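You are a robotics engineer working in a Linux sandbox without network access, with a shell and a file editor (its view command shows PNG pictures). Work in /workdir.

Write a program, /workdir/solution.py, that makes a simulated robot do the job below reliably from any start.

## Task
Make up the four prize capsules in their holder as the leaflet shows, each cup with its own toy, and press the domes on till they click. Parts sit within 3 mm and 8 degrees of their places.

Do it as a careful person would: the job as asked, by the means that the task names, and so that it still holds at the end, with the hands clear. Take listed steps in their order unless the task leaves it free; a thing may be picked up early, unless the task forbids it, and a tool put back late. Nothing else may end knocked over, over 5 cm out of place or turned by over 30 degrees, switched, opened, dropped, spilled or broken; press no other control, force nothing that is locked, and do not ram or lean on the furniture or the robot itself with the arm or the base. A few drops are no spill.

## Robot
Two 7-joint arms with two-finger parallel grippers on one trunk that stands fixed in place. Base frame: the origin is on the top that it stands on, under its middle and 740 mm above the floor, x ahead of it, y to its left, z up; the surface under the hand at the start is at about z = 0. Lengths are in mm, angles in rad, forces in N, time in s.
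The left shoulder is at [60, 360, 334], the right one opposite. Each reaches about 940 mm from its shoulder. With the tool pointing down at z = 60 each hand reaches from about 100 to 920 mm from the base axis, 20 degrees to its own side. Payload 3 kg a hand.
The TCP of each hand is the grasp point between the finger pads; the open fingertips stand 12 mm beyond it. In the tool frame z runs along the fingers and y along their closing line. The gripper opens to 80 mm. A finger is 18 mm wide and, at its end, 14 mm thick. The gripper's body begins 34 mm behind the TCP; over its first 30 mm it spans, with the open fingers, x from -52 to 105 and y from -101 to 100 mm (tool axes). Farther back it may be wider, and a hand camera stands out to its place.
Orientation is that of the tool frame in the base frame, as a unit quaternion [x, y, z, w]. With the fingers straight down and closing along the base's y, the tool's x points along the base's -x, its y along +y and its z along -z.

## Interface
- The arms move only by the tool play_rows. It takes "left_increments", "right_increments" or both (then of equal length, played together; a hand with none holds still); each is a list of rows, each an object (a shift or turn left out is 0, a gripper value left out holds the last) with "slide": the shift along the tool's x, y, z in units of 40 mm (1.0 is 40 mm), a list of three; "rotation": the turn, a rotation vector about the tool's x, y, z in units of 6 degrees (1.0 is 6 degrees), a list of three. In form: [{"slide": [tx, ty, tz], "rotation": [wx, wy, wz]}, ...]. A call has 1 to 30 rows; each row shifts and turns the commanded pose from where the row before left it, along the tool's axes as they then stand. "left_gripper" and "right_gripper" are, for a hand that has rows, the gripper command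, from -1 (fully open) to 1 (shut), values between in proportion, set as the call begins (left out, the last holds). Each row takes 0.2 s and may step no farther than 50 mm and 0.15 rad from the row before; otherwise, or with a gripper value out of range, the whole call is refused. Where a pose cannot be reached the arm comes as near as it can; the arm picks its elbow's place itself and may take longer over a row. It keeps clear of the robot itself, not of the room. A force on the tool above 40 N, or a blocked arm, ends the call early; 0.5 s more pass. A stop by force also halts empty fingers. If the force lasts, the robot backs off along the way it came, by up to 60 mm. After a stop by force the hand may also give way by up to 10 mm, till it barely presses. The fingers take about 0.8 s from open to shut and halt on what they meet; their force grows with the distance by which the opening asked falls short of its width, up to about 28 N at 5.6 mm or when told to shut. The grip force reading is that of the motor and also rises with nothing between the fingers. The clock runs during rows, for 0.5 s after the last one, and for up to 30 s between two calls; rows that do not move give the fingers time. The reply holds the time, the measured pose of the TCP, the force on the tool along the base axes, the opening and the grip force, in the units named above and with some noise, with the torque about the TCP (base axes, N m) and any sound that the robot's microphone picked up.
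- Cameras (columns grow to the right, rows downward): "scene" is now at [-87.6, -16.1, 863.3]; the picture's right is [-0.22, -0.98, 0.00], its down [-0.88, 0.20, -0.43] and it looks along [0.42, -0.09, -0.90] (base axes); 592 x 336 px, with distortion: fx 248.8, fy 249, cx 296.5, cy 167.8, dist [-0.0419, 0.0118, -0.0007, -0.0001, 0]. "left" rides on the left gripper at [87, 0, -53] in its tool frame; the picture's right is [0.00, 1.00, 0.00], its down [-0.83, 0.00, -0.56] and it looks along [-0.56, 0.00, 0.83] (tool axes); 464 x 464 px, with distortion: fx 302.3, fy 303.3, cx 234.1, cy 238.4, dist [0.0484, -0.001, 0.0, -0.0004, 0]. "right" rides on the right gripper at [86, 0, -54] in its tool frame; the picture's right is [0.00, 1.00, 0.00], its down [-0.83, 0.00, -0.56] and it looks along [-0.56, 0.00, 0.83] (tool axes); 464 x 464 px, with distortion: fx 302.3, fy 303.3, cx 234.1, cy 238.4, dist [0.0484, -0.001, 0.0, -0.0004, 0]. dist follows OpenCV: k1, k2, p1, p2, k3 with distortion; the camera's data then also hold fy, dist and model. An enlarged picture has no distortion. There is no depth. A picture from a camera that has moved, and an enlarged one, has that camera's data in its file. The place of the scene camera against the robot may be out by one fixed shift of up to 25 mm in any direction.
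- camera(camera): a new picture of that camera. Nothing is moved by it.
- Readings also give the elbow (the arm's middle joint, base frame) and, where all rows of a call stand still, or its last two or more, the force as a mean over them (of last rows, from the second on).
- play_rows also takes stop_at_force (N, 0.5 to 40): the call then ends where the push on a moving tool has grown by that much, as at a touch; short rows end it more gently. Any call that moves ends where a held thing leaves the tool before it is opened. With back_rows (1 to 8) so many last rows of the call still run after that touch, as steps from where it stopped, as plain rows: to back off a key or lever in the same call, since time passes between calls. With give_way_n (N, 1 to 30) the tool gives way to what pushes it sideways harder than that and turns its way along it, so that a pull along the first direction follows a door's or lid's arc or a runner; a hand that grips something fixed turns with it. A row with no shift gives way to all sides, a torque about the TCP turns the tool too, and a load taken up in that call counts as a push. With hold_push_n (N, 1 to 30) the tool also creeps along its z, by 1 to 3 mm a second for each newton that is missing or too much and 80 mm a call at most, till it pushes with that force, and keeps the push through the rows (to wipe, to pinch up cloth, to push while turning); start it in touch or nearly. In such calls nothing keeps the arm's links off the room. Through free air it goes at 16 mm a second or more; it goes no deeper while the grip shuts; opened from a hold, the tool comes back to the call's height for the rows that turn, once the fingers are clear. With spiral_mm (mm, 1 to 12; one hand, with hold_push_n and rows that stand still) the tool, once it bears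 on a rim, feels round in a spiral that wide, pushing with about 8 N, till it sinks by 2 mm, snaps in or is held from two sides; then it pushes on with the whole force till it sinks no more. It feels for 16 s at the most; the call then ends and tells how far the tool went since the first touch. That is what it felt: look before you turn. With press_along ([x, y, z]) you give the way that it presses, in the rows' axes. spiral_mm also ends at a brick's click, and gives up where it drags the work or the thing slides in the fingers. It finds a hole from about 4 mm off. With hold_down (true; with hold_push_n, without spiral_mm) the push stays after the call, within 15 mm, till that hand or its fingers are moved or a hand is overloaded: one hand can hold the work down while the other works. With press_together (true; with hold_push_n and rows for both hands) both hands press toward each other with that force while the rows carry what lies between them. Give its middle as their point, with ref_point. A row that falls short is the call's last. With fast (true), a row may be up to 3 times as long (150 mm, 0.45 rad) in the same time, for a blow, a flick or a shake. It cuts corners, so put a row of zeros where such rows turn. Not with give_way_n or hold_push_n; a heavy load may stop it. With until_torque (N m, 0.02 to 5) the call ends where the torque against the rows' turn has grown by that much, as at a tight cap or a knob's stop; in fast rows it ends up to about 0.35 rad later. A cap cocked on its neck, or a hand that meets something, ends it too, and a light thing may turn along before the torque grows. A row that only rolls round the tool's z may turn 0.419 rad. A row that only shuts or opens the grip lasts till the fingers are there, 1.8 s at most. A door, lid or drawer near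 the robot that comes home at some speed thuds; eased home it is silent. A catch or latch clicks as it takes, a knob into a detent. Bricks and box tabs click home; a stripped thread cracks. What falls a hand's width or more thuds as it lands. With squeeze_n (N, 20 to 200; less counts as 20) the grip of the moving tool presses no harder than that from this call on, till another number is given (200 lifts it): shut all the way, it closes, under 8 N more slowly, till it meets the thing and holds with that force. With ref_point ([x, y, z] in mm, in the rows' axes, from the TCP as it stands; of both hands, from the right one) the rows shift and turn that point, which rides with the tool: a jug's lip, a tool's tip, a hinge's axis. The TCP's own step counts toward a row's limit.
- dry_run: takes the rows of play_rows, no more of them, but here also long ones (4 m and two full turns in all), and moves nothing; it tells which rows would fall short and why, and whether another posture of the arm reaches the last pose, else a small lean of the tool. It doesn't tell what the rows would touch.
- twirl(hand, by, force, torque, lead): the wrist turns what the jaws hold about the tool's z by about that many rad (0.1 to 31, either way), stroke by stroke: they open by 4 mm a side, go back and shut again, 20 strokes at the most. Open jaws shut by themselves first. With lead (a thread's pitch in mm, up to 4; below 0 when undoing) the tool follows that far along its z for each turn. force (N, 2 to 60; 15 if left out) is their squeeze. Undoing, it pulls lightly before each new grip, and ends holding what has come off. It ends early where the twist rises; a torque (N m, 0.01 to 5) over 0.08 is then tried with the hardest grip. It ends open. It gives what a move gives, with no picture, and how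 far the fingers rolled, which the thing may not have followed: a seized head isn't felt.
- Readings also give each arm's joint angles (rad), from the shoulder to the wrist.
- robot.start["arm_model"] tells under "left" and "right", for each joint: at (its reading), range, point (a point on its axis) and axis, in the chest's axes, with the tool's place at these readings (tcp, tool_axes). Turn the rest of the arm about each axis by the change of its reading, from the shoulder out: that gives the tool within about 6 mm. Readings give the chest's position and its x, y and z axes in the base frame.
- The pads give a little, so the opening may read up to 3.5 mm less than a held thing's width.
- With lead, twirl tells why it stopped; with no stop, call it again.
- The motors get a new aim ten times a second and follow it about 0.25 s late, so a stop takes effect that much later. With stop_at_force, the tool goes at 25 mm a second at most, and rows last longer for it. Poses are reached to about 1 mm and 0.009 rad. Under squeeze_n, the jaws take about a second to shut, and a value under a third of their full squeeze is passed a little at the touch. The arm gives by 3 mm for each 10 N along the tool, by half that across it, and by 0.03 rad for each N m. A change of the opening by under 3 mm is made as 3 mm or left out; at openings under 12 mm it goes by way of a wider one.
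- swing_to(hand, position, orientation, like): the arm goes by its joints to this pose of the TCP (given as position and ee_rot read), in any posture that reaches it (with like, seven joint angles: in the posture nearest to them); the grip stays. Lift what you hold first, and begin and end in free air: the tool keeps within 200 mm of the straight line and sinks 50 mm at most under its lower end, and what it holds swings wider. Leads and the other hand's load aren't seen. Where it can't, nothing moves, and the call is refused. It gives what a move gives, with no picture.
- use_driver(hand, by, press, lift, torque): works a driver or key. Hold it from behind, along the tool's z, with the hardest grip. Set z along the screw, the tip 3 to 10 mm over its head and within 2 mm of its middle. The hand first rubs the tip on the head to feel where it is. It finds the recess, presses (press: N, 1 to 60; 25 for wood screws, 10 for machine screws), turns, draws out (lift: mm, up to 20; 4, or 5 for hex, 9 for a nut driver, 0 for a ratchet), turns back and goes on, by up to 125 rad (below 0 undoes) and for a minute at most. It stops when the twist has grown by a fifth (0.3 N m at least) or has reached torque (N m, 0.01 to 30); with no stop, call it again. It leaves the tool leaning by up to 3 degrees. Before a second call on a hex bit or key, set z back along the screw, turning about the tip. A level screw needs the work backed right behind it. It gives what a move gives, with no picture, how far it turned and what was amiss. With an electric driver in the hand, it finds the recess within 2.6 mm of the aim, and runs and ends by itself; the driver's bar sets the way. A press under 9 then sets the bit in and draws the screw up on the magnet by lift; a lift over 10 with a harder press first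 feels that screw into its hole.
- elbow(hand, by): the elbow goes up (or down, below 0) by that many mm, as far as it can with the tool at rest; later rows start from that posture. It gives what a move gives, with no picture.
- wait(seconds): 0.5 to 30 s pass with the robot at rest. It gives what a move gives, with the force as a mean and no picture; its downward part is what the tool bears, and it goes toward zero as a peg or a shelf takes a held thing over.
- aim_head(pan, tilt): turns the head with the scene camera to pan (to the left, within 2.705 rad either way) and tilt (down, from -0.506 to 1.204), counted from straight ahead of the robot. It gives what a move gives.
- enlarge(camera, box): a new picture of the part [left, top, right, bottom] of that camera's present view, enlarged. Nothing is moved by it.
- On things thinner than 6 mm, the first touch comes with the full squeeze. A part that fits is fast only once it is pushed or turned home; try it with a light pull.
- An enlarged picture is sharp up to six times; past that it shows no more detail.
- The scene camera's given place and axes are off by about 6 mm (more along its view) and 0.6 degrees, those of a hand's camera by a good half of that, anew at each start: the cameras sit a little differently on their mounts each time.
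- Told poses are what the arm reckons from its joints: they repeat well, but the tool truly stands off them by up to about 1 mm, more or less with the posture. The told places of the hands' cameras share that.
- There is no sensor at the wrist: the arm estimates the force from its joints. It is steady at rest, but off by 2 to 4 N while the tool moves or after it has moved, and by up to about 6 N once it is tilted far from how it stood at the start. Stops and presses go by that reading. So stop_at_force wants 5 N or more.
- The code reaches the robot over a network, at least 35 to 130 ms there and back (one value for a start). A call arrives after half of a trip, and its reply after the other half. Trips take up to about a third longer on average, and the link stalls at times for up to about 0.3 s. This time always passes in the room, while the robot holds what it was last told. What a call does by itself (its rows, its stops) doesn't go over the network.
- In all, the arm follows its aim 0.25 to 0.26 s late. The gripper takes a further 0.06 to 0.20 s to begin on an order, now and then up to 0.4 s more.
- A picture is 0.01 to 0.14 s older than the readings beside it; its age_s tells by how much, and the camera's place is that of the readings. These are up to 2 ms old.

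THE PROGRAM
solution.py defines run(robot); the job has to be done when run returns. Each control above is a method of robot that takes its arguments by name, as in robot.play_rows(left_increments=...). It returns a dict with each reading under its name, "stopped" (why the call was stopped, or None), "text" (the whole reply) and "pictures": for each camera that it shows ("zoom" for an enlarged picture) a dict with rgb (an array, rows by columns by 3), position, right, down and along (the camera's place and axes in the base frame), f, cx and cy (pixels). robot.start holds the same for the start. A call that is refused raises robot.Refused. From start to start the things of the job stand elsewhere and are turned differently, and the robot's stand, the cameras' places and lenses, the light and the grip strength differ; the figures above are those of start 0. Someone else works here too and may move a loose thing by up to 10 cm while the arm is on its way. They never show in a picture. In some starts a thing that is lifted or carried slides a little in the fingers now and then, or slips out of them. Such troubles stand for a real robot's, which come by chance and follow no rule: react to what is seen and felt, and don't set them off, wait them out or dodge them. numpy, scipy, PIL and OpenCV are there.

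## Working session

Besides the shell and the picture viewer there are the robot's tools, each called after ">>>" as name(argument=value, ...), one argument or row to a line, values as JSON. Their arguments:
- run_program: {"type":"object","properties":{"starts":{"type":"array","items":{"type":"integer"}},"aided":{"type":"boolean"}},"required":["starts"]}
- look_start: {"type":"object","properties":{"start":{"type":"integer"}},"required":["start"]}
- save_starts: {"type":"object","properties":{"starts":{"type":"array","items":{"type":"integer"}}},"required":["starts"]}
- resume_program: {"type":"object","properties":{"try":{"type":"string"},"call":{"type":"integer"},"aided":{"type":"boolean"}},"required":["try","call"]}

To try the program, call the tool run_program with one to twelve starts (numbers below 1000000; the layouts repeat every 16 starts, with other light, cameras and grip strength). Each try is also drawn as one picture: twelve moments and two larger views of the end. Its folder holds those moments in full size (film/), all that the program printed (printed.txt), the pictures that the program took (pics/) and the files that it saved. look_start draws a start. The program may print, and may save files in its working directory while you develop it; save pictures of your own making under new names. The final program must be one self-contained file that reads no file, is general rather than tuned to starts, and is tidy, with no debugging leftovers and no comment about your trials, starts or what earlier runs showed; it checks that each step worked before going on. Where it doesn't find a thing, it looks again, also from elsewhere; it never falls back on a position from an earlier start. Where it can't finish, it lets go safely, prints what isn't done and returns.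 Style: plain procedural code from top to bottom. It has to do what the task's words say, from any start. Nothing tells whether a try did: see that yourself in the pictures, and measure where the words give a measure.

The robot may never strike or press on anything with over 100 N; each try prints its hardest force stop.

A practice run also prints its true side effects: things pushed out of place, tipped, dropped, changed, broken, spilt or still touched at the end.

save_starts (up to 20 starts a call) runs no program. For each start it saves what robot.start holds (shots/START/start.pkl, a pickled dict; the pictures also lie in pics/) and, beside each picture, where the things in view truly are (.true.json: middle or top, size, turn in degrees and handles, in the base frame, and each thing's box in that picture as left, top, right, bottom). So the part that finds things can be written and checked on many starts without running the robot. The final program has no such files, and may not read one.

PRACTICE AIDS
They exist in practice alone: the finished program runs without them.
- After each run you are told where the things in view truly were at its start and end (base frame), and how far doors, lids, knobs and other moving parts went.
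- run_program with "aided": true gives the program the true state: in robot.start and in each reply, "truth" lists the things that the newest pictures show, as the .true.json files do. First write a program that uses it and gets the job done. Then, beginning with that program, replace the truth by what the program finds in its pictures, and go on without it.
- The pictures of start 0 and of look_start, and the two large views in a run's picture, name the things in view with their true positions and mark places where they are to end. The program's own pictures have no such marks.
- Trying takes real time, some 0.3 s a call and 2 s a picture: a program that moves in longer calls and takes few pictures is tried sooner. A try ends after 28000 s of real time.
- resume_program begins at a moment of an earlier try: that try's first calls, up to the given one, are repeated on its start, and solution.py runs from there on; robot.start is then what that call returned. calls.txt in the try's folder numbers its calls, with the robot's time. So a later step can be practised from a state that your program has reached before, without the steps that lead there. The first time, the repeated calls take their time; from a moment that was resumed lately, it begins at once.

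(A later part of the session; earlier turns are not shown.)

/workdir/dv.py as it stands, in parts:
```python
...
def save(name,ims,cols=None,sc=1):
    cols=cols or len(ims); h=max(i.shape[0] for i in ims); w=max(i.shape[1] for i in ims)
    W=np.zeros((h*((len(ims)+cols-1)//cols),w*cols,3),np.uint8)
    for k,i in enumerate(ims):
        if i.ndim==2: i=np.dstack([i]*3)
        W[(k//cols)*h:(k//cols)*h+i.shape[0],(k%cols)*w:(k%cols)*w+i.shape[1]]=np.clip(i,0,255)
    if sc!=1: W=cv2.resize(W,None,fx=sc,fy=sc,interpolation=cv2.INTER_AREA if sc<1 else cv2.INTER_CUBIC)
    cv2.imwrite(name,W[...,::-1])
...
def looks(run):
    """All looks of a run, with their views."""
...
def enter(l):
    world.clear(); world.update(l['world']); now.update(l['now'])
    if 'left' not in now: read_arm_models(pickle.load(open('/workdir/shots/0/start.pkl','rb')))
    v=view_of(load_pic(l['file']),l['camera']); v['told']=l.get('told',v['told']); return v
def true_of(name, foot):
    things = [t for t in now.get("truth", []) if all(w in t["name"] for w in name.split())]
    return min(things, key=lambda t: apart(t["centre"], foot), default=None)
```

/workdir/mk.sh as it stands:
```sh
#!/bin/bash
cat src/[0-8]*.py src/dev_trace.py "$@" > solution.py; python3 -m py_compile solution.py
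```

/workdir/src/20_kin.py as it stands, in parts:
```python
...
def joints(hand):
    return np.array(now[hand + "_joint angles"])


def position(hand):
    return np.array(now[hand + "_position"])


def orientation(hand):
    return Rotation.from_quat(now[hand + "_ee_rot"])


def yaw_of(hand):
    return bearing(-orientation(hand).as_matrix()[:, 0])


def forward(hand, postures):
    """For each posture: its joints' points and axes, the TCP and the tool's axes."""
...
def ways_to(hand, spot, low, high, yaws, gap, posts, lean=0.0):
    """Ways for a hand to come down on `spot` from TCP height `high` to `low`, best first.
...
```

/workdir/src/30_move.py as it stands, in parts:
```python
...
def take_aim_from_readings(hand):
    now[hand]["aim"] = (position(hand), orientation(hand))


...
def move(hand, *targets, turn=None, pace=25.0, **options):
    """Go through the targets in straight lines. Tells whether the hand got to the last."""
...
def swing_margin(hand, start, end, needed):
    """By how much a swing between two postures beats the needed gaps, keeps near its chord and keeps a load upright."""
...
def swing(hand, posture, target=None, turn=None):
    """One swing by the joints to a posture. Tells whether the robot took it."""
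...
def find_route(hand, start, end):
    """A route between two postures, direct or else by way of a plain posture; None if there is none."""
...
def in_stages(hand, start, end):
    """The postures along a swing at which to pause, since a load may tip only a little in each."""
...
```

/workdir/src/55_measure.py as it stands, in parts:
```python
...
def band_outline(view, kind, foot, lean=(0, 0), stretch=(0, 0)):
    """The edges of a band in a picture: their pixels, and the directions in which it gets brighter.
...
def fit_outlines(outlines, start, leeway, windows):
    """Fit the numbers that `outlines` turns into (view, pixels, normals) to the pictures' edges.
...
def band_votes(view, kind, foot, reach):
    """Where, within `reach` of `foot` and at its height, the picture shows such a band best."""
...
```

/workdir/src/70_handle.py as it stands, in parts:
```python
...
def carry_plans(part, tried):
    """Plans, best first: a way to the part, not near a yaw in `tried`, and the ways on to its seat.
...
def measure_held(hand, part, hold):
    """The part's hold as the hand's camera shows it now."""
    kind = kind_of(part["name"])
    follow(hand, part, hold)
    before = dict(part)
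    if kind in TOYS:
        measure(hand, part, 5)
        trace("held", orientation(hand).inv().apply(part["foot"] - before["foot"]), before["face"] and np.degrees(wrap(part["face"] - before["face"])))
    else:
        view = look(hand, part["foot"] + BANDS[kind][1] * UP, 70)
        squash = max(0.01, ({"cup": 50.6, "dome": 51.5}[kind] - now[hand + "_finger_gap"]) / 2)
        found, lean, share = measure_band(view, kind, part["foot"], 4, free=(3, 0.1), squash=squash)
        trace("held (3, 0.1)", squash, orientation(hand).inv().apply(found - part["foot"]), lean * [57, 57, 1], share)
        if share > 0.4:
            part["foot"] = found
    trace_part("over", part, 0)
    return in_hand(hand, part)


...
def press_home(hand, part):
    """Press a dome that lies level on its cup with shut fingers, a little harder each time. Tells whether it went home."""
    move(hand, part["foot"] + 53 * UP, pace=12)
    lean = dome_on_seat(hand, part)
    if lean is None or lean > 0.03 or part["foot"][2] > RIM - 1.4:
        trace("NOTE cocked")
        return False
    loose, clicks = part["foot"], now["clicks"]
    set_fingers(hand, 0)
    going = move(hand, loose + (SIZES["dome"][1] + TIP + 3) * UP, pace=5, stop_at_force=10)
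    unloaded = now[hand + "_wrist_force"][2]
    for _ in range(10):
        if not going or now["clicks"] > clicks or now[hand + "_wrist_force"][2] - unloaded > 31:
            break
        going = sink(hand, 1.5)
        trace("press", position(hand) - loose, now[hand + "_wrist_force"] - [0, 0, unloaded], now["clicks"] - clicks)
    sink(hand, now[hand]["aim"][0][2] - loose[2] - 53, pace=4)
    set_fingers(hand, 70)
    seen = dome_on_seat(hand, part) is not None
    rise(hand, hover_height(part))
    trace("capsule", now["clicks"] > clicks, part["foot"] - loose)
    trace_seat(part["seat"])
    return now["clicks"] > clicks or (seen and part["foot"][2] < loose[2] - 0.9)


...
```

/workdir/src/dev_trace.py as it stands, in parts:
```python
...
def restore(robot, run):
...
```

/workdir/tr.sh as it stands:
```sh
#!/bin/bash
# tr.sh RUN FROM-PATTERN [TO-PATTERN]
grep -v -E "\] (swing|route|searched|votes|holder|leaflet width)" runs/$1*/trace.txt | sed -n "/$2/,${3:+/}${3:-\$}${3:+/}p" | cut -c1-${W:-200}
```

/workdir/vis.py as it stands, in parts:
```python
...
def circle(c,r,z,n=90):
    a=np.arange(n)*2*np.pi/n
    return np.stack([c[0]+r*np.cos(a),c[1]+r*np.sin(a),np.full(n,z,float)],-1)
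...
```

```bash
cd /workdir && sed -i 's/now\[hand + "_wrist_force"\] - \[0, 0, unloaded\]/np.subtract(now[hand + "_wrist_force"], [0, 0, unloaded])/' src/70_handle.py && for s in 1 3 5 14; do grep -E "held \(|over .*(cup|dome)|\] down|dome on seat" runs/035_start$s/trace.txt | grep -A2 -E "held \(|dome on" | grep -v "^--" | sed 's/None 0 |//' | cut -c1-110 | paste - - - | sed 's/held (3, 0.1)//; s/  */ /g' | cut -c1-230; done; W=200 ./tr.sh 035_start3 "===== cat" LOST
```

```text
[65] 0.6 [-0.33 -0.05 0.19] [-0.32 -0.15 0.6 ] 0.97	[65] over pink cup [340.19 -9.86 46.72] err [0.19 0.14 0.72] tilt 0	[69] down [ 0.08 -0.02 12.32] None 49.4
[91] 0.8 [ 1.11 0.6 -0.84] [0.63 0.57 0.77] 0.82	[91] over blue cup [338.98 -90.47 49.22] err [-1.02 0.53 1.22] tilt 0	[95] down [-0.98 -0.17 13.72] stopped in row 4 (right hand): the force on the tool changed by as much as was a
[120] 0.4 [-0.98 0.03 0.41] [-0.22 0.04 0.42] 1.0	[120] over orange cup [ 341.14 -169.03 47.94] err [ 1.14 -1.03 -0.06] tilt 0	[124] down [ 0.47 -0.24 13.25] None 49.8
[145] 0.6 [-0.36 0.07 0.13] [ 0.03 -0.25 0.59] 1.0	[145] over purple cup [ 339.63 -249.39 48.66] err [ 0.63 -0.39 0.66] tilt 0	[148] down [-0.16 -0.18 12.46] None 49.4
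[369] 0.1 [ 0.24 0.02 -0.25] [-0.01 0.03 0.11] 0.62	[369] over dome [340.23 -9.42 54.64] err [ 0.23 -0.42 0.64] tilt 0	[374] down [-0.12 -0.1 27.68] None 51.3
[381] dome on seat [-0.22 -0.84 0.57] [ 0.14 -0.31 -0. ] 0.6		
[133] 0.75 [ 3.34 0.31 -1.8 ] [-0.19 0.73 0.67] 0.61	[133] over pink cup [337.1 -8.77 47.91] err [-2.9 1.23 1.91] tilt 0	[137] down [-1.65 1.38 15.91] stopped in row 4 (left hand): the force on the tool changed by as much as was a
[166] 0.9 [ 0.44 0.06 -0.34] [-0.18 -0.01 0.87] 0.97	[166] over blue cup [339.37 -90.11 48.03] err [-0.63 -0.11 0.03] tilt 0	[170] down [-0.01 -0.24 12.73] None 48.8
[194] 0.75 [ 0.09 0.04 -0.06] [ 0. -0.24 0.75] 0.96	[194] over orange cup [ 340.37 -169.52 48.94] err [0.37 0.48 0.94] tilt 0	[197] down [ 0.17 -0.31 12.74] None 49.1
[225] 0.55 [-0.92 -0.35 0.48] [-0.25 0. 0.56] 1.0	[225] over purple cup [ 339.83 -250.04 47.71] err [ 0.83 -1.04 -0.29] tilt 0	[228] down [ 0.27 -0.21 12.21] None 49.5
[1013] 0.01 [-0.08 -0.24 -0.08] [ 0.3 -0.32 0.02] 0.74	[1013] over dome [340.09 -9.56 54.85] err [ 1.09 -0.56 -0.15] tilt 0	[1016] down [-0.02 -0.09 27.64] None 52.0
[1022] dome on seat [ 0.89 -0.03 0.55] [ 0.17 -0.07 -0. ] 0.72		
[131] 0.9 [ 0.5 0.17 -0.36] [0.17 0.55 0.87] 0.93	[131] over pink cup [ 341.5 -109.81 47.06] err [0.5 0.19 1.06] tilt 0	[134] down [-0.01 -0.08 12.56] stopped in row 4 (right hand): the force on the tool changed by as much as was 
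[161] 1.15 [ 1.89 0.31 -1. ] [0.37 0.67 1.08] 1.0	[161] over blue cup [ 340.27 -187.61 49.9 ] err [0.27 1.39 1.9 ] tilt 0	[166] down [-0.84 0.62 13.5 ] None 48.3
[189] 0.5 [-1.01 0.19 0.59] [-0.43 -0.08 0.52] 1.0	[189] over orange cup [ 340.2 -270.3 47.58] err [ 2.2 -1.3 0.58] tilt 0	[192] down [ 0.01 -0.25 12.38] None 49.6
[217] 1.25 [ 2.01 0.33 -1.23] [0.64 0.4 1.17] 1.0	[217] over purple cup [ 339.35 -348.5 49.51] err [0.35 1.5 1.51] tilt 0	[220] down [ 0.15 -0.17 17.01] stopped in row 4 (left hand): the force on the tool changed by as much as was
[482] 0.01 [ 0. 0.27 -0.24] [ 0.16 -0.03 0.11] 0.61	[482] over dome [ 341.63 -109.57 54.21] err [1.63 0.43 0.21] tilt 0	[485] down [-0.1 -0.05 27.25] None 51.5
[492] dome on seat [ 0.65 -0.52 0.93] [-0.14 -0.1 -0. ] 0.62		
[67] 0.9 [ 0.37 -0.04 -0.18] [-0.11 0. 0.9 ] 0.99	[67] over pink cup [339.69 90.34 46.9 ] err [-0.31 -0.66 0.9 ] tilt 0	[70] down [ 0.47 -0.19 12.9 ] stopped in row 4 (left hand): the force on the tool changed by as much as was as
[102] 0.65 [ 0.32 0.7 -0.37] [1.04 0.34 0.64] 0.81	[102] over blue cup [340.88 11.07 48.01] err [-0.12 0.07 0.01] tilt 0	[105] down [ 0.51 0.09 12.71] None 49.3
[152] 0.65 [-0.32 0.15 0.16] [ 0.47 -0.25 0.65] 0.89	[152] over orange cup [341.4 -68.25 47.01] err [ 1.4 0.75 -0.99] tilt 0	[156] down [ 0.17 0.39 12.61] None 49.3
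[183] 0.8 [-0.01 -0.03 0.04] [ 0.17 -0.31 0.79] 1.0	[183] over purple cup [ 341.1 -148.7 49.63] err [ 0.1 -0.7 1.63] tilt 0	[188] down [-0.52 0.03 12.83] None 49.0
[381] 0.01 [-0.21 0.02 0.07] [ 0.06 -0.34 -0.05] 0.89	[381] over dome [340.11 90.38 53.98] err [ 1.11 -0.62 -0.02] tilt 0	[386] down [-0.19 -0.16 27.44] None 51.8
[392] dome on seat [ 1.47 -1.54 1.03] [-0.02 -0.23 -0. ] 0.83		
[278] ===== cat 1 [ 239.04 -270.38    0.  ]
[286] sight cat 0.95 [-1.48  5.68]
[286] face cat [ 235.36 -263.86    0.  ] 102.7 True | err [0.36 0.14 0.  ] tilt 0 yaw err 1.7
[290] sight cat 0.92 [-1.59 -3.02]
[290] face cat [ 234.55 -264.18    0.  ] 101.0 True | err [-0.45 -0.18  0.  ] tilt 0 yaw err -0.0
[297] face cat [ 234.48 -263.54    0.  ] 101.5 True | err [-0.52  0.46  0.  ] tilt 0 yaw err 0.5
[300] gripped 21.4 [0.25 0.28 0.2 ]
[302] STOPPED play_rows stopped in row 5 (left hand): the held thing left the tool; the commanded pose is now the measured one
[303] LOST cat [ 234.52 -264.09   45.5 ] 101.5 (None, 0.0) | err [ 34.52 -23.09  47.5 ] tilt 92 yaw err -74.5
[314] ===== cat 1 [ 208. -243.    0.]
[321] sight cat 0.77 [-4.26  2.46]
[321] face cat [ 203.74 -240.54    0.  ] None False | err [3.74 0.46 2.  ] tilt 92
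[325] refused it found no way there; nothing moved
[330] sight cat 0.76 [-1.39 -0.88]
[330] face cat [ 202.34 -241.42    0.  ] None False | err [ 2.34 -0.42  2.  ] tilt 92
[342] sight cat 0.83 [-0.6  -0.83]
[342] face cat [ 201.74 -242.25    0.  ] None False | err [ 1.74 -1.25  2.  ] tilt 92
[351] BRING OUT {'name': 'cat', 'seat': 1, 'foot': array([ 201.74, -242.25,    0.  ]), 'face': None, 'failed': [4.380315101811783]} left 0 26.74
[351] sight cat 0.76 [2.02 1.4 ]
[351] face cat [ 203.76 -240.85    0.  ] None False | err [3.76 0.15 2.  ] tilt 92
[357] face cat [ 203.76 -240.85    0.  ] None False | err [3.76 0.15 2.  ] tilt 92
[361] gripped 0.0 [ 0.34 -0.65  1.4 ]
[361] NOTE grip failed cat True 0.0 [ 0.34 -0.65  1.4 ]
[367] ===== cat 1 [ 203.76 -240.85    0.  ]
[370] refused it found no way there; nothing moved
[373] sight cat 0.77 [ 0.12 -1.3 ]
[373] face cat [ 203.87 -242.15    0.  ] None False | err [3.87 0.85 2.  ] tilt 92
[376] refused it found no way there; nothing moved
[376] refused it found no way there; nothing moved
[387] sight cat 0.77 [-1.61 -0.74]
[387] face cat [ 202.26 -242.89    0.  ] None False | err [2.26 0.11 2.  ] tilt 92
[399] BRING OUT {'name': 'cat', 'seat': 1, 'foot': array([ 202.26, -242.89,    0.  ]), 'face': None, 'failed': [4.380315101811783, -2.8797932657906435]} left 0 26.66
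[399] sight cat 0.76 [1.71 0.35]
[399] face cat [ 203.97 -242.54    0.  ] None False | err [3.97 0.46 2.  ] tilt 92
[406] face cat [ 203.97 -242.54    0.  ] None False | err [3.97 0.46 2.  ] tilt 92
[409] gripped 0.0 [0.43 0.34 1.3 ]
[409] NOTE grip failed cat True 0.0 [0.43 0.34 1.3 ]
[415] ===== cat 1 [ 203.97 -242.54    0.  ]
[418] refused it found no way there; nothing moved
[420] sight cat 0.76 [-2.57 -4.21]
[420] face cat [ 201.4  -246.75    0.  ] None False | err [2.4  1.25 6.  ] tilt 92
[424] BRING OUT {'name': 'cat', 'seat': 1, 'foot': array([ 201.4 , -246.75,    0.  ]), 'face': None, 'failed': [4.380315101811783, -2.8797932657906435, -2.8797932657906435]} left 0 23.37
[424] sight cat 0.78 [ 1.16 -0.75]
[424] face cat [ 202.56 -247.51    0.  ] None False | err [3.56 0.49 6.  ] tilt 92
[430] face cat [ 202.56 -247.51    0.  ] None False | err [3.56 0.49 6.  ] tilt 92
[434] gripped 0.0 [0.54 0.31 1.4 ]
[434] NOTE grip failed cat True 0.0 [0.54 0.31 1.4 ]
[440] ===== cat 1 [ 202.56 -247.51    0.  ]
[442] sight cat 0.77 [-3.92  7.24]
[442] face cat [ 198.64 -240.27    0.  ] None False | err [2.64 0.73 1.  ] tilt 92
[445] refused it found no way there; nothing moved
[456] sight cat 0.77 [ 0.08 -0.53]
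[456] face cat [ 198.72 -240.8     0.  ] None False | err [2.72 0.2  1.  ] tilt 92
[469] BRING OUT {'name': 'cat', 'seat': 1, 'foot': array([ 198.72, -240.8 ,    0.  ]), 'face': None, 'failed': [4.380315101811783, -2.8797932657906435, -2.8797932657906435, -2.8797932657906435]} left 
[469] sight cat 0.76 [1.08 0.35]
[469] face cat [ 199.8  -240.45    0.  ] None False | err [3.8  0.55 1.  ] tilt 92
[476] face cat [ 199.8  -240.45    0.  ] None False | err [3.8  0.55 1.  ] tilt 92
[479] gripped 0.0 [0.6  0.25 1.1 ]
[479] NOTE grip failed cat True 0.0 [0.6  0.25 1.1 ]
[485] ===== cat 1 [ 199.8  -240.45    0.  ]
[492] sight cat 0.77 [-2.85  2.06]
[492] face cat [ 196.95 -238.38    0.  ] None False | err [ 1.95 -0.38  3.  ] tilt 92
[492] refused it found no way there; nothing moved
[503] sight cat 0.83 [-0.39 -1.1 ]
[503] face cat [ 196.56 -239.48    0.  ] None False | err [ 1.56 -1.48  3.  ] tilt 92
[505] refused it found no way there; nothing moved
[511] sight cat 0.73 [0.94 2.54]
[511] face cat [ 197.5  -236.94    0.  ] None False | err [2.5  1.06 3.  ] tilt 92
[516] BRING OUT {'name': 'cat', 'seat': 1, 'foot': array([ 197.5 , -236.94,    0.  ]), 'face': None, 'failed': [4.380315101811783, -2.8797932657906435, -2.8797932657906435, -2.8797932657906435, -2.879
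[516] sight cat 0.77 [ 1.13 -0.7 ]
[516] face cat [ 198.62 -237.65    0.  ] None False | err [3.62 0.35 3.  ] tilt 92
[522] face cat [ 198.62 -237.65    0.  ] None False | err [3.62 0.35 3.  ] tilt 92
[525] gripped 0.0 [ 0.28 -0.65  1.2 ]
[525] NOTE grip failed cat True 0.0 [ 0.28 -0.65  1.2 ]
[532] ===== cat 1 [ 198.62 -237.65    0.  ]
[537] refused it found no way there; nothing moved
[539] sight cat 0.76 [-3.28 -0.  ]
[539] face cat [ 195.35 -237.65    0.  ] None False | err [2.35 1.35 1.  ] tilt 92
[542] refused it found no way there; nothing moved
[547] refused it found no way there; nothing moved
[551] BRING OUT {'name': 'cat', 'seat': 1, 'foot': array([ 195.35, -237.65,    0.  ]), 'face': None, 'failed': [4.380315101811783, -2.8797932657906435, -2.8797932657906435, -2.8797932657906435, -2.879
[551] sight cat 0.78 [ 1.93 -0.81]
[551] face cat [ 197.28 -238.46    0.  ] None False | err [4.28 0.54 1.  ] tilt 92
[557] face cat [ 197.28 -238.46    0.  ] None False | err [4.28 0.54 1.  ] tilt 92
[561] gripped 0.0 [ 0.52 -0.84  1.3 ]
[561] NOTE grip failed cat True 0.0 [ 0.52 -0.84  1.3 ]
[567] ===== cat 1 [ 197.28 -238.46    0.  ]
[574] sight cat 0.76 [-1.2   0.94]
[574] face cat [ 196.07 -237.52    0.  ] None False | err [ 3.07 -0.52  3.  ] tilt 92
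[576] refused it found no way there; nothing moved
[585] sight cat 0.83 [-0.48 -0.79]
[585] face cat [ 195.6  -238.31    0.  ] None False | err [ 2.6  -1.31  3.  ] tilt 92
[587] refused it found no way there; nothing moved
[593] sight cat 0.75 [0.48 1.96]
[593] face cat [ 196.08 -236.35    0.  ] None False | err [3.08 0.65 3.  ] tilt 92
[598] BRING OUT {'name': 'cat', 'seat': 1, 'foot': array([ 196.08, -236.35,    0.  ]), 'face': None, 'failed': [4.380315101811783, -2.8797932657906435, -2.8797932657906435, -2.8797932657906435, -2.879
[598] sight cat 0.77 [ 1.01 -0.83]
[598] face cat [ 197.09 -237.18    0.  ] None False | err [ 4.09 -0.18  3.  ] tilt 92
[604] face cat [ 197.09 -237.18    0.  ] None False | err [ 4.09 -0.18  3.  ] tilt 92
[608] gripped 0.0 [0.51 0.38 1.3 ]
[608] NOTE grip failed cat True 0.0 [0.51 0.38 1.3 ]
[614] ===== cat 1 [ 197.09 -237.18    0.  ]
[621] sight cat 0.76 [-0.91 -5.9 ]
[621] face cat [ 196.17 -243.08    0.  ] None False | err [ 2.17 -0.08  4.  ] tilt 92
[627] sight cat 0.75 [0.22 1.55]
[627] face cat [ 196.4  -241.53    0.  ] None False | err [2.4  1.47 4.  ] tilt 92
[631] BRING OUT {'name': 'cat', 'seat': 1, 'foot': array([ 196.4 , -241.53,    0.  ]), 'face': None, 'failed': [4.380315101811783, -2.8797932657906435, -2.8797932657906435, -2.8797932657906435, -2.879
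[631] sight cat 0.78 [ 1.05 -0.71]
[631] face cat [ 197.44 -242.24    0.  ] None False | err [3.44 0.76 4.  ] tilt 92
[637] face cat [ 197.44 -242.24    0.  ] None False | err [3.44 0.76 4.  ] tilt 92
[640] gripped 0.0 [0.66 0.24 1.2 ]
[640] NOTE grip failed cat True 0.0 [0.66 0.24 1.2 ]
[647] ===== cat 1 [ 197.44 -242.24    0.  ]
[649] sight cat 0.74 [ 0.68 -9.68]
[649] face cat [ 198.12 -251.92    0.  ] None False | err [3.12 1.08 4.  ] tilt 92
[651] BRING OUT {'name': 'cat', 'seat': 1, 'foot': array([ 198.12, -251.92,    0.  ]), 'face': None, 'failed': [4.380315101811783, -2.8797932657906435, -2.8797932657906435, -2.8797932657906435, -2.879
[651] sight cat 0.74 [ 0.27 -0.3 ]
[651] face cat [ 198.39 -252.22    0.  ] None False | err [3.39 0.78 4.  ] tilt 92
[661] gripped 0.0 [0.61 0.35 1.9 ]
[661] NOTE grip failed cat 0.15 0.0 [0.61 0.35 1.9 ]
[668] NOTE stuck cat it doesn't get into its place
[668] ===== chick 2 [ 281.5 -511.5    0. ]
[678] sight chick 0.96 [ 0.37 -0.19]
[678] face chick [ 281.74 -512.02    0.  ] 43.2 True | err [-0.26 -0.02  0.  ] tilt 0 yaw err 0.2
[680] sight chick 0.96 [-0.73 -0.96]
[680] face chick [ 281.5 -512.7    0. ] 43.2 True | err [-0.5 -0.7  0. ] tilt 0 yaw err 0.2
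[687] face chick [ 281.27 -512.84    0.  ] 42.9 True | err [-0.73 -0.84  0.  ] tilt 0 yaw err -0.1
[690] gripped 18.0 [-0.4 -0.1  0. ]
[699] under [-0.01 -0.62 -0.  ] 0.78
[699] face chick [ 339.81 -169.25   56.5 ] 173.2 True | err [-0.19 -0.25  0.5 ] tilt 0 yaw err 1.2
[699] held [ 0.11  0.25 -0.  ] -7.01
[699] over chick [ 339.81 -169.25   56.5 ] 173.2 0 | err [-0.19 -0.25  0.5 ] tilt 0 yaw err 1.2
[701] line up [0.57 0.06] 0.0
[703] down [-0.37 -0.06  4.9 ] None 18.0
[709] face chick [ 339.77 -170.41   16.  ] 179.4 True | err [-0.23 -0.41  0.  ] tilt 0 yaw err 0.4
[709] ring [ -0.17   0.   -16.  ] 0.49
[709] sits chick [-0.08 -0.5   0.  ] 0.67
[709] ===== frog 3 [ 91.  214.5   0. ]
[713] BRING OUT {'name': 'frog', 'seat': 3, 'foot': array([ 91. , 214.5,   0. ]), 'face': None, 'failed': []} right 0.3 12.44
[713] sight frog 0.78 [-0.28  3.03]
[713] face frog [ 92.36 215.29   0.  ] -116.6 True | err [-0.64  0.29  0.  ] tilt 0 yaw err 0.4
[722] gripped 23.1 [0.04 0.25 0.7 ]
[738] ===== frog 3 [120. 140.   0.]
[740] sight frog 0.93 [-1.38 -0.94]
[740] face frog [119.72 138.62   0.  ] -116.5 True | err [-0.28 -1.38  0.  ] tilt 0 yaw err 0.5
[744] sight frog 0.8 [1.22 1.7 ]
[744] face frog [120.7  140.08   0.  ] -116.5 True | err [0.7  0.08 0.  ] tilt 0 yaw err 0.5
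[751] face frog [120.94 140.15   0.  ] -116.4 True | err [0.94 0.15 0.  ] tilt 0 yaw err 0.6
[754] gripped 23.1 [-0.3  -0.28 -0.5 ]
[759] under [-0.02  0.08 -0.  ] 0.78
[759] face frog [ 340.85 -250.49   58.5 ] -179.6 True | err [ 1.85 -0.49 -0.5 ] tilt 0 yaw err 0.4
[759] held [-0.42  0.01 -0.  ] -0.21
[759] over frog [ 340.85 -250.49   58.5 ] -179.6 0 | err [ 1.85 -0.49 -0.5 ] tilt 0 yaw err 0.4
[761] line up [-0.19 -0.2 ] 0.4
[763] down [-0.21 -0.3   8.5 ] None 23.1
[769] face frog [ 335.08 -249.56   16.  ] -179.6 True | err [ 0.08 -0.56  0.  ] tilt 0 yaw err 0.4
[769] ring [ -0.37  -0.18 -16.  ] 0.42
[769] sits frog [-4.73  0.52  0.  ] 0.25
[769] ===== frog 3 [ 335.08 -249.56   16.  ]
[781] face frog [ 334.85 -249.98   16.  ] -179.1 True | err [-0.15 -0.98  0.  ] tilt 0 yaw err 0.9
[781] ring [ -0.66  -0.62 -16.  ] 0.42
[781] sits frog [-4.67  0.54  0.  ] 0.75
[781] SET RIGHT frog -0.75 [ 4.67 -0.54  0.  ] 83.36
[795] nudged 22.8 [-0.42  0.32 35.2 ] 0.1
[801] ===== frog 3 [ 334.85 -249.98   16.  ]
[805] face frog [ 339.6  -250.53   16.  ] -179.1 True | err [ 0.6  -0.53  0.  ] tilt 0 yaw err -0.1
[805] ring [ -0.3   -0.62 -16.  ] 0.43
[805] sits frog [-0.29 -0.01  0.  ] 0.77
[805] ===== cat 1 [ 198.39 -252.22    0.  ]
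[810] sight cat 0.76 [-6.1   2.17]
[810] face cat [ 192.29 -250.05    0.  ] None False | err [3.29 0.95 5.  ] tilt 92
[813] BRING OUT {'name': 'cat', 'seat': 1, 'foot': array([ 192.29, -250.05,    0.  ]), 'face': None, 'failed': []} left 0.15 24.14
[813] sight cat 0.75 [-0.36  0.43]
[813] face cat [ 191.93 -249.62    0.  ] None False | err [2.93 1.38 5.  ] tilt 92
[822] gripped 0.0 [0.31 0.23 1.3 ]
[822] NOTE grip failed cat 0.15 0.0 [0.31 0.23 1.3 ]
[828] ===== cat 1 [ 191.93 -249.62    0.  ]
[831] sight cat 0.66 [ -0.16 -26.14]
[834] BRING OUT {'name': 'cat', 'seat': 1, 'foot': array([ 191.77, -275.76,    0.  ]), 'face': None, 'failed': [-2.0985638333186043]} left 0.15 8.59
[834] sight cat 0.66 [-0.4  -0.01]
[834] face cat [ 193.3 -275.3    0. ] -159.8 True | err [5.3 0.7 3. ] tilt 92 yaw err -165.8
[843] gripped 0.0 [0.64 0.07 1.9 ]
[843] NOTE grip failed cat 0.15 0.0 [0.64 0.07 1.9 ]
[850] ===== cat 1 [ 191.37 -275.77    0.  ]
[853] BRING OUT {'name': 'cat', 'seat': 1, 'foot': array([ 191.37, -275.77,    0.  ]), 'face': None, 'failed': [-2.0985638333186043, -2.9233100998387007]} left 0.15 8.22
[853] sight cat 0.71 [ 0.29 -5.58]
[853] face cat [ 191.66 -281.35    0.  ] None False | err [2.66 0.65 6.  ] tilt 92
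[863] gripped 0.0 [0.23 0.46 1.5 ]
[863] NOTE grip failed cat 0.15 0.0 [0.23 0.46 1.5 ]
[869] ===== cat 1 [ 191.66 -281.35    0.  ]
[872] BRING OUT {'name': 'cat', 'seat': 1, 'foot': array([ 191.66, -281.35,    0.  ]), 'face': None, 'failed': [-2.0985638333186043, -2.9233100998387007, -2.221996984022519]} left 0.15 5.57
[872] sight cat 0.69 [-6.43 -0.65]
[872] face cat [ 185.24 -282.      0.  ] None False | err [3.24 0.   6.  ] tilt 92
[876] NOTE grip failed cat False 41.8 [ 2.59  0.62 42.9 ]
[882] ===== cat 1 [ 185.24 -282.      0.  ]
[884] BRING OUT {'name': 'cat', 'seat': 1, 'foot': array([ 185.24, -282.  ,    0.  ]), 'face': None, 'failed': [-2.0985638333186043, -2.9233100998387007, -2.221996984022519, -2.953692214959704]} left 
[884] sight cat 0.71 [-0.38 -0.1 ]
[884] face cat [ 186.07 -279.78    0.  ] -113.2 True | err [4.07 2.22 6.  ] tilt 92 yaw err -121.2
[894] gripped 0.0 [0.99 0.26 2.6 ]
[894] NOTE grip failed cat 0.3 0.0 [0.99 0.26 2.6 ]
[900] ===== cat 1 [ 184.86 -282.1     0.  ]
[902] BRING OUT {'name': 'cat', 'seat': 1, 'foot': array([ 184.86, -282.1 ,    0.  ]), 'face': None, 'failed': [-2.0985638333186043, -2.9233100998387007, -2.221996984022519, -2.953692214959704, -2.935
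[902] sight cat 0.72 [-0.46 -0.79]
[902] face cat [ 184.4  -282.89    0.  ] None False | err [3.4  1.11 5.  ] tilt 92
[912] gripped 0.0 [ 0.57 -0.02  3.  ]
[912] NOTE grip failed cat 0.3 0.0 [ 0.57 -0.02  3.  ]
[918] ===== cat 1 [ 184.4  -282.89    0.  ]
[920] BRING OUT {'name': 'cat', 'seat': 1, 'foot': array([ 184.4 , -282.89,    0.  ]), 'face': None, 'failed': [-2.0985638333186043, -2.9233100998387007, -2.221996984022519, -2.953692214959704, -2.935
[920] sight cat 0.71 [ 0.45 -0.39]
[920] face cat [ 184.85 -283.28    0.  ] None False | err [3.85 0.72 5.  ] tilt 92
[930] gripped 0.0 [ 0.91 -0.32  3.  ]
[930] NOTE grip failed cat 0.3 0.0 [ 0.91 -0.32  3.  ]
[937] ===== cat 1 [ 184.85 -283.28    0.  ]
[939] BRING OUT {'name': 'cat', 'seat': 1, 'foot': array([ 184.85, -283.28,    0.  ]), 'face': None, 'failed': [-2.0985638333186043, -2.9233100998387007, -2.221996984022519, -2.953692214959704, -2.935
[939] sight cat 0.7 [0.1  1.48]
[939] face cat [ 186.3  -280.01    0.  ] -110.2 True | err [4.3  1.99 6.  ] tilt 92 yaw err -120.2
[948] gripped 0.0 [ 0.96 -0.58  3.  ]
[948] NOTE grip failed cat 0.3 0.0 [ 0.96 -0.58  3.  ]
[955] ===== cat 1 [ 184.95 -281.8     0.  ]
[957] BRING OUT {'name': 'cat', 'seat': 1, 'foot': array([ 184.95, -281.8 ,    0.  ]), 'face': None, 'failed': [-2.0985638333186043, -2.9233100998387007, -2.221996984022519, -2.953692214959704, -2.935
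[957] sight cat 0.66 [-1.11  3.09]
[957] face cat [ 185.28 -277.13    0.  ] -123.1 True | err [4.28 2.87 6.  ] tilt 92 yaw err -133.1
[967] gripped 0.0 [ 0.78 -0.29  2.6 ]
[967] NOTE grip failed cat 0.3 0.0 [ 0.78 -0.29  2.6 ]
[974] ===== cat 1 [ 183.85 -278.71    0.  ]
[976] BRING OUT {'name': 'cat', 'seat': 1, 'foot': array([ 183.85, -278.71,    0.  ]), 'face': None, 'failed': [-2.0985638333186043, -2.9233100998387007, -2.221996984022519, -2.953692214959704, -2.935
[976] sight cat 0.66 [-1.13  1.98]
[976] face cat [ 184.08 -275.1     0.  ] -134.8 True | err [5.08 2.9  5.  ] tilt 92 yaw err -144.8
[985] gripped 0.0 [ 1.3  -0.49  2.8 ]
[985] NOTE grip failed cat 0.3 0.0 [ 1.3  -0.49  2.8 ]
[992] NOTE stuck cat it doesn't get into its place
[992] ===== dome 0 [ 284.5 -201.     0. ]
[998] sight dome 0.9 [-11.85   0.71]
[998] band dome [ 272.68 -200.24   -0.  ] None 0.78 | err [-0.32 -0.24 -0.  ] tilt 0
[1004] band dome [ 273.17 -200.17   -0.13] None 0.96 | err [ 0.17 -0.17 -0.13] tilt 0
[1007] gripped 46.6 [0.32 0.24 0.3 ]
[1013] line up [-0.2  -0.51] 0.77
[1013] under [ 0.41 -0.27  0.11] 0.94
[1013] held (3, 0.1) 0.01 [-0.08 -0.24 -0.08] [ 0.3  -0.32  0.02] 0.74
[1013] over dome [340.09  -9.56  54.85] None 0 | err [ 1.09 -0.56 -0.15] tilt 0
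[1014] line up [0.12 0.19] 0.15
[1016] down [-0.02 -0.09 27.64] None 52.0
[1022] dome on seat [ 0.89 -0.03  0.55] [ 0.17 -0.07 -0.  ] 0.72
```

```bash
cd /workdir && cat > t_held.py <<'E'
from dv import *
import dv
ims=[]
for r in sorted(glob.glob('runs/035*')+glob.glob('runs/027*')):
    for l in looks(r):
        if l['by'] in('measure_held','set_down') and l['width']==70 and 'cup' in l['part']['name']:
            v=enter(l); hand=l['camera']; foot=l['part']['foot']; R=orientation(hand)
            st=band_votes(v,'cup',foot,4)[1]
            n,sh=fit_outlines(lambda t:[(v,*band_outline(v,'cup',t[:3],t[3:5],t[5:7]))],[*st,0,0,0,-0.7],[3,3,1e-5,1e-5,1e-5,1,1],(6,4,2.5,2))
            print(r[5:],l['part']['name'][:4],now[hand+'_finger_gap'],R.inv().apply(n[:3]-foot)[:2],n[5:],round(sh,2), round((true_of(l['part']['name'],foot)['yaw']-np.degrees(yaw_of(hand)))%90))
            if len(ims)<6:
                im=v['rgb'].copy()
                for p in band_outline(v,'cup',n[:3],n[3:5],n[5:7])[0]: cv2.circle(im,tuple(p.round().astype(int)),1,(0,255,0),-1)
                ims.append(im)
save('tmp.png',ims,3,0.8)
E
python3 t_held.py
```

```text
027_start1 pink 49.4 [-0.42  0.32] [-0.15 -0.62] 1.0 53
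027_start1 blue 48.6 [-0.23  0.21] [ 0.2  -0.63] 0.99 18
027_start1 oran 49.8 [0.08 0.02] [ 0.07 -0.7 ] 1.0 31
027_start1 purp 49.4 [-0.07 -0.06] [-0.25 -0.69] 1.0 37
027_start14 pink 48.8 [0.05 0.03] [ 0.01 -0.8 ] 0.99 40
027_start14 blue 49.3 [-0.45 -0.15] [ 0.49 -0.64] 0.76 88
027_start14 oran 48.1 [0.05 0.1 ] [ 0.06 -0.78] 0.9 15
027_start14 purp 49.0 [ 0.06 -0.  ] [ 0.3  -0.76] 1.0 68
027_start3 pink 49.1 [-0.06  0.8 ] [ 0.24 -0.02] 0.61 82
027_start3 blue 49.0 [0.26 0.05] [-0.21 -0.78] 0.99 10
027_start3 oran 49.1 [-0.09  0.02] [-0.06 -0.76] 0.96 6
027_start3 purp 49.5 [0.01 0.11] [-0.12 -0.76] 1.0 25
027_start5 pink 48.8 [-0.16 -0.01] [ 0.03 -0.72] 0.94 79
027_start5 blue 48.3 [-0.1   0.17] [ 0.01 -0.7 ] 1.0 15
027_start5 oran 49.6 [0.17 0.15] [ 0.11 -0.74] 1.0 28
027_start5 purp 48.1 [-0.1   0.27] [-0.01 -0.74] 1.0 45
035_start1 pink 49.4 [-0.01  0.07] [-0.09 -0.7 ] 0.99 53
035_start1 blue 49.0 [0.01 0.02] [ 0.04 -0.68] 0.96 19
035_start1 oran 49.8 [-0.19  0.1 ] [-0.1 -0.6] 1.0 31
035_start1 purp 49.4 [-0.08 -0.01] [ 0.05 -0.65] 1.0 37
035_start14 pink 48.8 [ 0.08 -0.01] [ 0.12 -0.83] 0.99 39
035_start14 blue 49.3 [0.14 0.04] [ 0.22 -0.8 ] 0.99 88
035_start14 oran 49.3 [0.11 0.09] [ 0.28 -0.72] 0.89 1
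035_start14 purp 49.0 [ 0.1  -0.16] [ 0.04 -0.81] 1.0 68
035_start3 pink 49.1 [0.08 0.42] [0.3 0. ] 0.58 82
035_start3 blue 48.8 [-0.19  0.09] [ 0.07 -0.74] 0.97 10
035_start3 oran 49.1 [0.04 0.1 ] [ 0.13 -0.73] 0.96 7
035_start3 purp 49.5 [-0.1  -0.27] [-0.08 -0.74] 1.0 25
035_start5 pink 48.8 [-0.25 -0.06] [-0.1  -0.78] 0.83 80
035_start5 blue 48.3 [0.05 0.36] [-0.06 -0.71] 1.0 15
035_start5 oran 49.6 [0.04 0.3 ] [-0.01 -0.74] 1.0 28
035_start5 purp 48.1 [-0.23  0.22] [ 0.02 -0.71] 1.0 45
```

View /workdir/tmp.png

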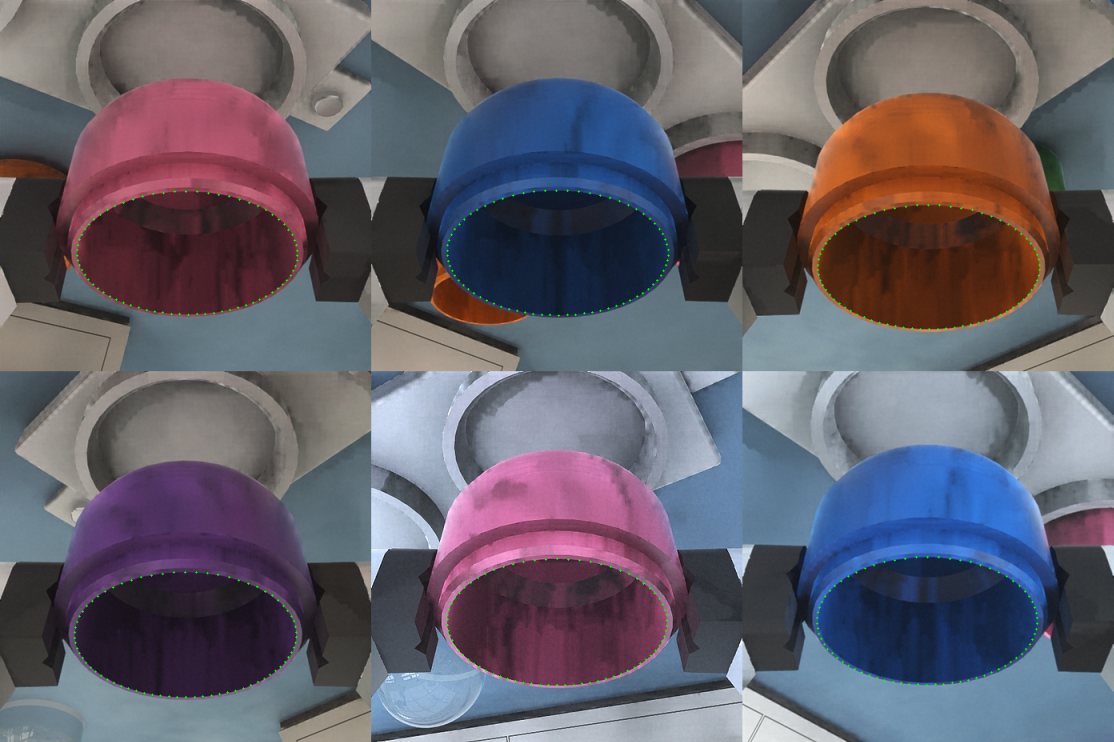

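```bash
cd /workdir && sed -n '/^\[35[3-9]\]/,/^\[369\]/p' runs/035_start1/trace.txt | cut -c1-170 | head -30; echo; grep -B2 -A1 refused runs/035_start3/trace.txt | cut -c1-150 | head -24
```

```text
[354] gripped 46.4 [-0.08  0.25 -0.2 ]
[356] route 3
[356] refused it found no way there; nothing moved
[356] route 3
[356] refused it found no way there; nothing moved
[356] route 3
[356] refused it found no way there; nothing moved
[356] route 2
[356] refused it found no way there; nothing moved
[356] route 8
[359] swing right [ 324. -380.   78.] [-0.28  0.12  0.53  2.82  2.17 -0.18  0.62] [-0.3   0.12  0.56  2.82  2.15 -0.18  0.63] None
[361] swing right [ 341. -291.  101.] [ 0.2  -0.02  0.41  2.91  1.86 -0.1   0.69] [-0.01 -0.02  0.62  2.91  1.87 -0.09  0.68] None
[362] swing right [ 315. -200.  121.] [ 0.6  -0.14  0.31  2.99  1.61 -0.03  0.75] [ 0.59 -0.14  0.33  2.99  1.6  -0.03  0.76] None
[363] swing right [ 300. -176.  126.] [ 0.71 -0.17  0.29  3.01  1.54 -0.02  0.77] [ 0.71 -0.17  0.29  3.    1.56 -0.02  0.74] None
[365] swing right [ 301. -111.  110.] [ 0.96 -0.04  0.04  2.89  1.3   0.09  0.82] [ 0.88 -0.04  0.12  2.89  1.31  0.09  0.82] None
[366] swing right [309. -47.  83.] [ 1.32  0.16 -0.32  2.71  0.95  0.24  0.91] [ 1.27  0.15 -0.28  2.71  0.93  0.24  0.92] None
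[367] swing right [330. -19.  73.] [ 1.59  0.3  -0.59  2.58  0.69  0.36  0.97] [ 1.57  0.3  -0.57  2.58  0.68  0.35  0.98] None
[368] swing right [340.  -9.  74.] [ 1.69  0.35 -0.69  2.53  0.6   0.4   0.99] [ 1.66  0.35 -0.67  2.53  0.57  0.4   1.02] None
[369] line up [-0.19  0.17] 0.4

[321] route 4
[325] swing left [ 190. -174.  106.] [ 1.34  0.41 -0.01  2.13  0.    0.72 -0.11] [ 1.39  0.41 -0.06  2.13  0.04  0.72 -0.14] None
[325] refused it found no way there; nothing moved
[325] route 3
--
[367] route 4
[370] swing left [ 187. -173.  106.] [ 1.34  0.4  -0.    2.14  0.    0.72 -0.11] [ 1.31  0.41  0.03  2.14 -0.01  0.72 -0.1 ] None
[370] refused it found no way there; nothing moved
[370] route 1
--
[373] route 4
[376] swing left [ 188. -173.  106.] [ 1.31  0.4   0.02  2.14 -0.02  0.72  0.04] [ 1.29  0.41  0.04  2.14 -0.04  0.72  0.05] None
[376] refused it found no way there; nothing moved
[376] route 3
[376] refused it found no way there; nothing moved
[376] route 2
--
[415] route 4
[418] swing left [ 187. -175.  106.] [ 1.34  0.41 -0.    2.13  0.    0.72 -0.11] [ 1.31  0.41  0.03  2.13 -0.01  0.73 -0.1 ] None
[418] refused it found no way there; nothing moved
[418] route 1
--
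[442] route 3
[445] swing left [ 185. -176.  106.] [ 1.33  0.41  0.02  2.13 -0.02  0.73  0.31] [ 1.31  0.41  0.04  2.13 -0.02  0.72  0.31] None
```

```bash
cd /workdir && cat > t_ref.py <<'E'
from dv import *
import dv; dv.trace=lambda *a:None
L=looks("runs/035_start1"); l=[l for l in L if 340<l['now']['t']<349][-1]; enter(l); part=l['part']
hand=l['camera']; q=joints(hand); print(q)
pick,drops=carry_plans(part,[])[0]; print(pick['posture'])
now[hand]['load']=13.5
for d in drops[:15:3]:
    stops=find_route(hand,pick['posture'],d['posture'])
    S=[pick['posture']]+[s for a,b in zip([pick['posture']]+stops,stops) for s in in_stages(hand,a,b)]
    print(len(S)-1)
    for a,b in list(zip(S,S[1:]))[:2]:
        _,_,tcp,tool=forward(hand,np.linspace(a,b,6))
        print('  ',b,tcp[-1].round(),np.degrees(np.arccos(np.clip(-tool[:,2,2],-1,1))).round(1),tcp[:,2].round())
E
python3 t_ref.py
```

```text
[-0.71  0.24  0.62  2.75  2.51 -0.24  0.52]
[-0.73  0.26  0.62  2.73  2.5  -0.25  0.51]
3
   [ 0.45  0.06  0.35  2.97  1.25 -0.02  0.44] [ 313. -220.   71.] [0.  3.7 6.2 7.5 7.7 6.9] [60. 60. 63. 66. 69. 71.]
   [ 1.21  0.11 -0.35  2.83  0.62  0.16  0.41] [ 327. -115.   76.] [6.9 7.2 7.2 7.  6.3 5.2] [71. 70. 71. 72. 74. 76.]
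3
   [ 0.45  0.06  0.35  2.97  1.25 -0.02  0.18] [ 313. -220.   71.] [0.  3.7 6.2 7.5 7.7 6.9] [60. 60. 63. 66. 69. 71.]
   [ 1.21  0.11 -0.35  2.83  0.62  0.16  0.02] [ 327. -115.   76.] [6.9 7.2 7.2 7.  6.3 5.2] [71. 70. 71. 72. 74. 76.]
3
   [ 0.45  0.06  0.35  2.97  1.25 -0.02 -0.21] [ 313. -220.   71.] [0.  3.7 6.2 7.5 7.7 6.9] [60. 60. 63. 66. 69. 71.]
   [ 1.21  0.11 -0.35  2.83  0.62  0.16 -0.57] [ 327. -115.   76.] [6.9 7.2 7.2 7.  6.3 5.2] [71. 70. 71. 72. 74. 76.]
2
   [ 0.45  0.06  0.35  2.97  1.25 -0.02 -0.61] [ 313. -220.   71.] [0.  3.7 6.2 7.5 7.7 6.9] [60. 60. 63. 66. 69. 71.]
   [ 0.9   0.26 -0.    2.56  0.    0.33 -1.72] [340.  -9.  74.] [6.9 8.4 9.  7.8 4.9 0. ] [71. 71. 72. 74. 74. 74.]
8
   [-0.25  0.12  0.5   2.82  2.19 -0.18  0.58] [ 323. -382.   78.] [0.  1.8 3.6 5.2 6.7 8.1] [60. 62. 66. 69. 73. 78.]
   [ 0.23 -0.02  0.38  2.91  1.88 -0.1   0.66] [ 340. -292.  101.] [ 8.1  9.5 10.7 11.8 12.8 13.8] [ 78.  82.  87.  91.  96. 101.]
```

```bash
cd /workdir && cat > e20.py <<'E'


def run(robot):
    part = restore(robot, "027_start14")
    hand = "right"
    for h in HANDS: take_aim_from_readings(h)
    rng = np.random.default_rng(2); D = []
    now[hand]["load"] = 13.5
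    move(hand, position(hand) + 40 * UP)
    pool = []
    while len(pool) < 200:
        spot = np.array([rng.uniform(220, 450), rng.uniform(-500, -200)])
        ways = ways_to(hand, spot, 24, rng.uniform(85, 110), TURNS[::3], 60, [])
        if ways: pool += [ways[i]["posture"] for i in rng.integers(0, len(ways), 3)]
    tries = 0
    while len(D) < 260 and tries < 20000:
        tries += 1
        q0 = joints(hand); a = pool[rng.integers(len(pool))]
        if abs(a[4] - q0[4]) < 0.5 and rng.random() < 0.8: continue
        q1 = q0 + (a - q0) * rng.choice([0.2, 0.35, 0.5, 0.7, 1])
        if swing_margin(hand, q0, q1, np.array([5, 25, 10])) < 0: continue
        ok = swing(hand, q1)
        D.append((0, ok, q0, q1, joints(hand), now["stopped"], now["right_finger_gap"]))
        pickle.dump(D, open("swings.pkl", "wb"))
E
./mk.sh e20.py
```

```text
(no output)
```

>>> resume_program(
  try="027_start14",
  call=467,
  aided=true,
)

```text
start 14: the program ran to its end; ended at 1004 s after 261 calls; force stops 0; side effects: prize dome is still touched; picture: runs/036_start14/film.png
truly, at the start (base frame, mm): pink capsule cup middle [434.0, 398.0, 13.0], turned 24.0 degrees; toy doll middle [253.0, 74.0, 16.0], turned 46.0 degrees; blue capsule cup middle [134.0, 115.0, 13.0], turned -17.0 degrees; toy cat middle [421.0, -197.0, 18.0], turned 151.0 degrees; orange capsule cup middle [69.0, 217.0, 13.0], turned -150.0 degrees; toy chick middle [233.0, -138.0, 16.0], turned -104.0 degrees; purple capsule cup middle [471.0, 305.0, 13.0], turned 128.0 degrees; toy frog middle [183.0, -90.0, 15.0], turned -168.0 degrees; clear capsule dome middle [183.0, -209.0, 16.0], turned 71.0 degrees; clear capsule dome middle [275.0, -467.0, 16.0], turned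 178.0 degrees; clear capsule dome middle [434.0, -33.0, 16.0], turned -105.0 degrees; clear capsule dome middle [391.0, -345.0, 16.0], turned -81.0 degrees; capsule leaflet middle [616.0, 8.0, 133.0], turned -101.0 degrees; gift box leaflet middle [901.0, 330.0, 133.0], turned 90.0 degrees
truly, at the end (base frame, mm): pink capsule cup middle [340.0, 90.0, 25.0], turned 9.0 degrees; toy doll middle [346.0, 87.0, 32.0], turned -93.0 degrees; blue capsule cup middle [340.0, 9.0, 25.0], turned -47.0 degrees; toy cat middle [340.0, 9.0, 34.0], turned -90.0 degrees; orange capsule cup middle [339.0, -70.0, 25.0], turned 150.0 degrees; toy chick middle [339.0, -70.0, 32.0], turned -91.0 degrees; purple capsule cup middle [340.0, -150.0, 25.0], turned 112.0 degrees; toy frog middle [341.0, -150.0, 31.0], turned -90.0 degrees; clear capsule dome middle [340.0, 9.0, 50.0], turned 131.0 degrees; clear capsule dome middle [450.0, -375.0, 103.0], turned -55.0 degrees; clear capsule dome middle [340.0, 90.0, 50.0], turned 14.0 degrees; clear capsule dome middle [339.0, -70.0, 50.0], turned -7.0 degrees; capsule leaflet middle [616.0, 8.0, 133.0], turned -101.0 degrees
```

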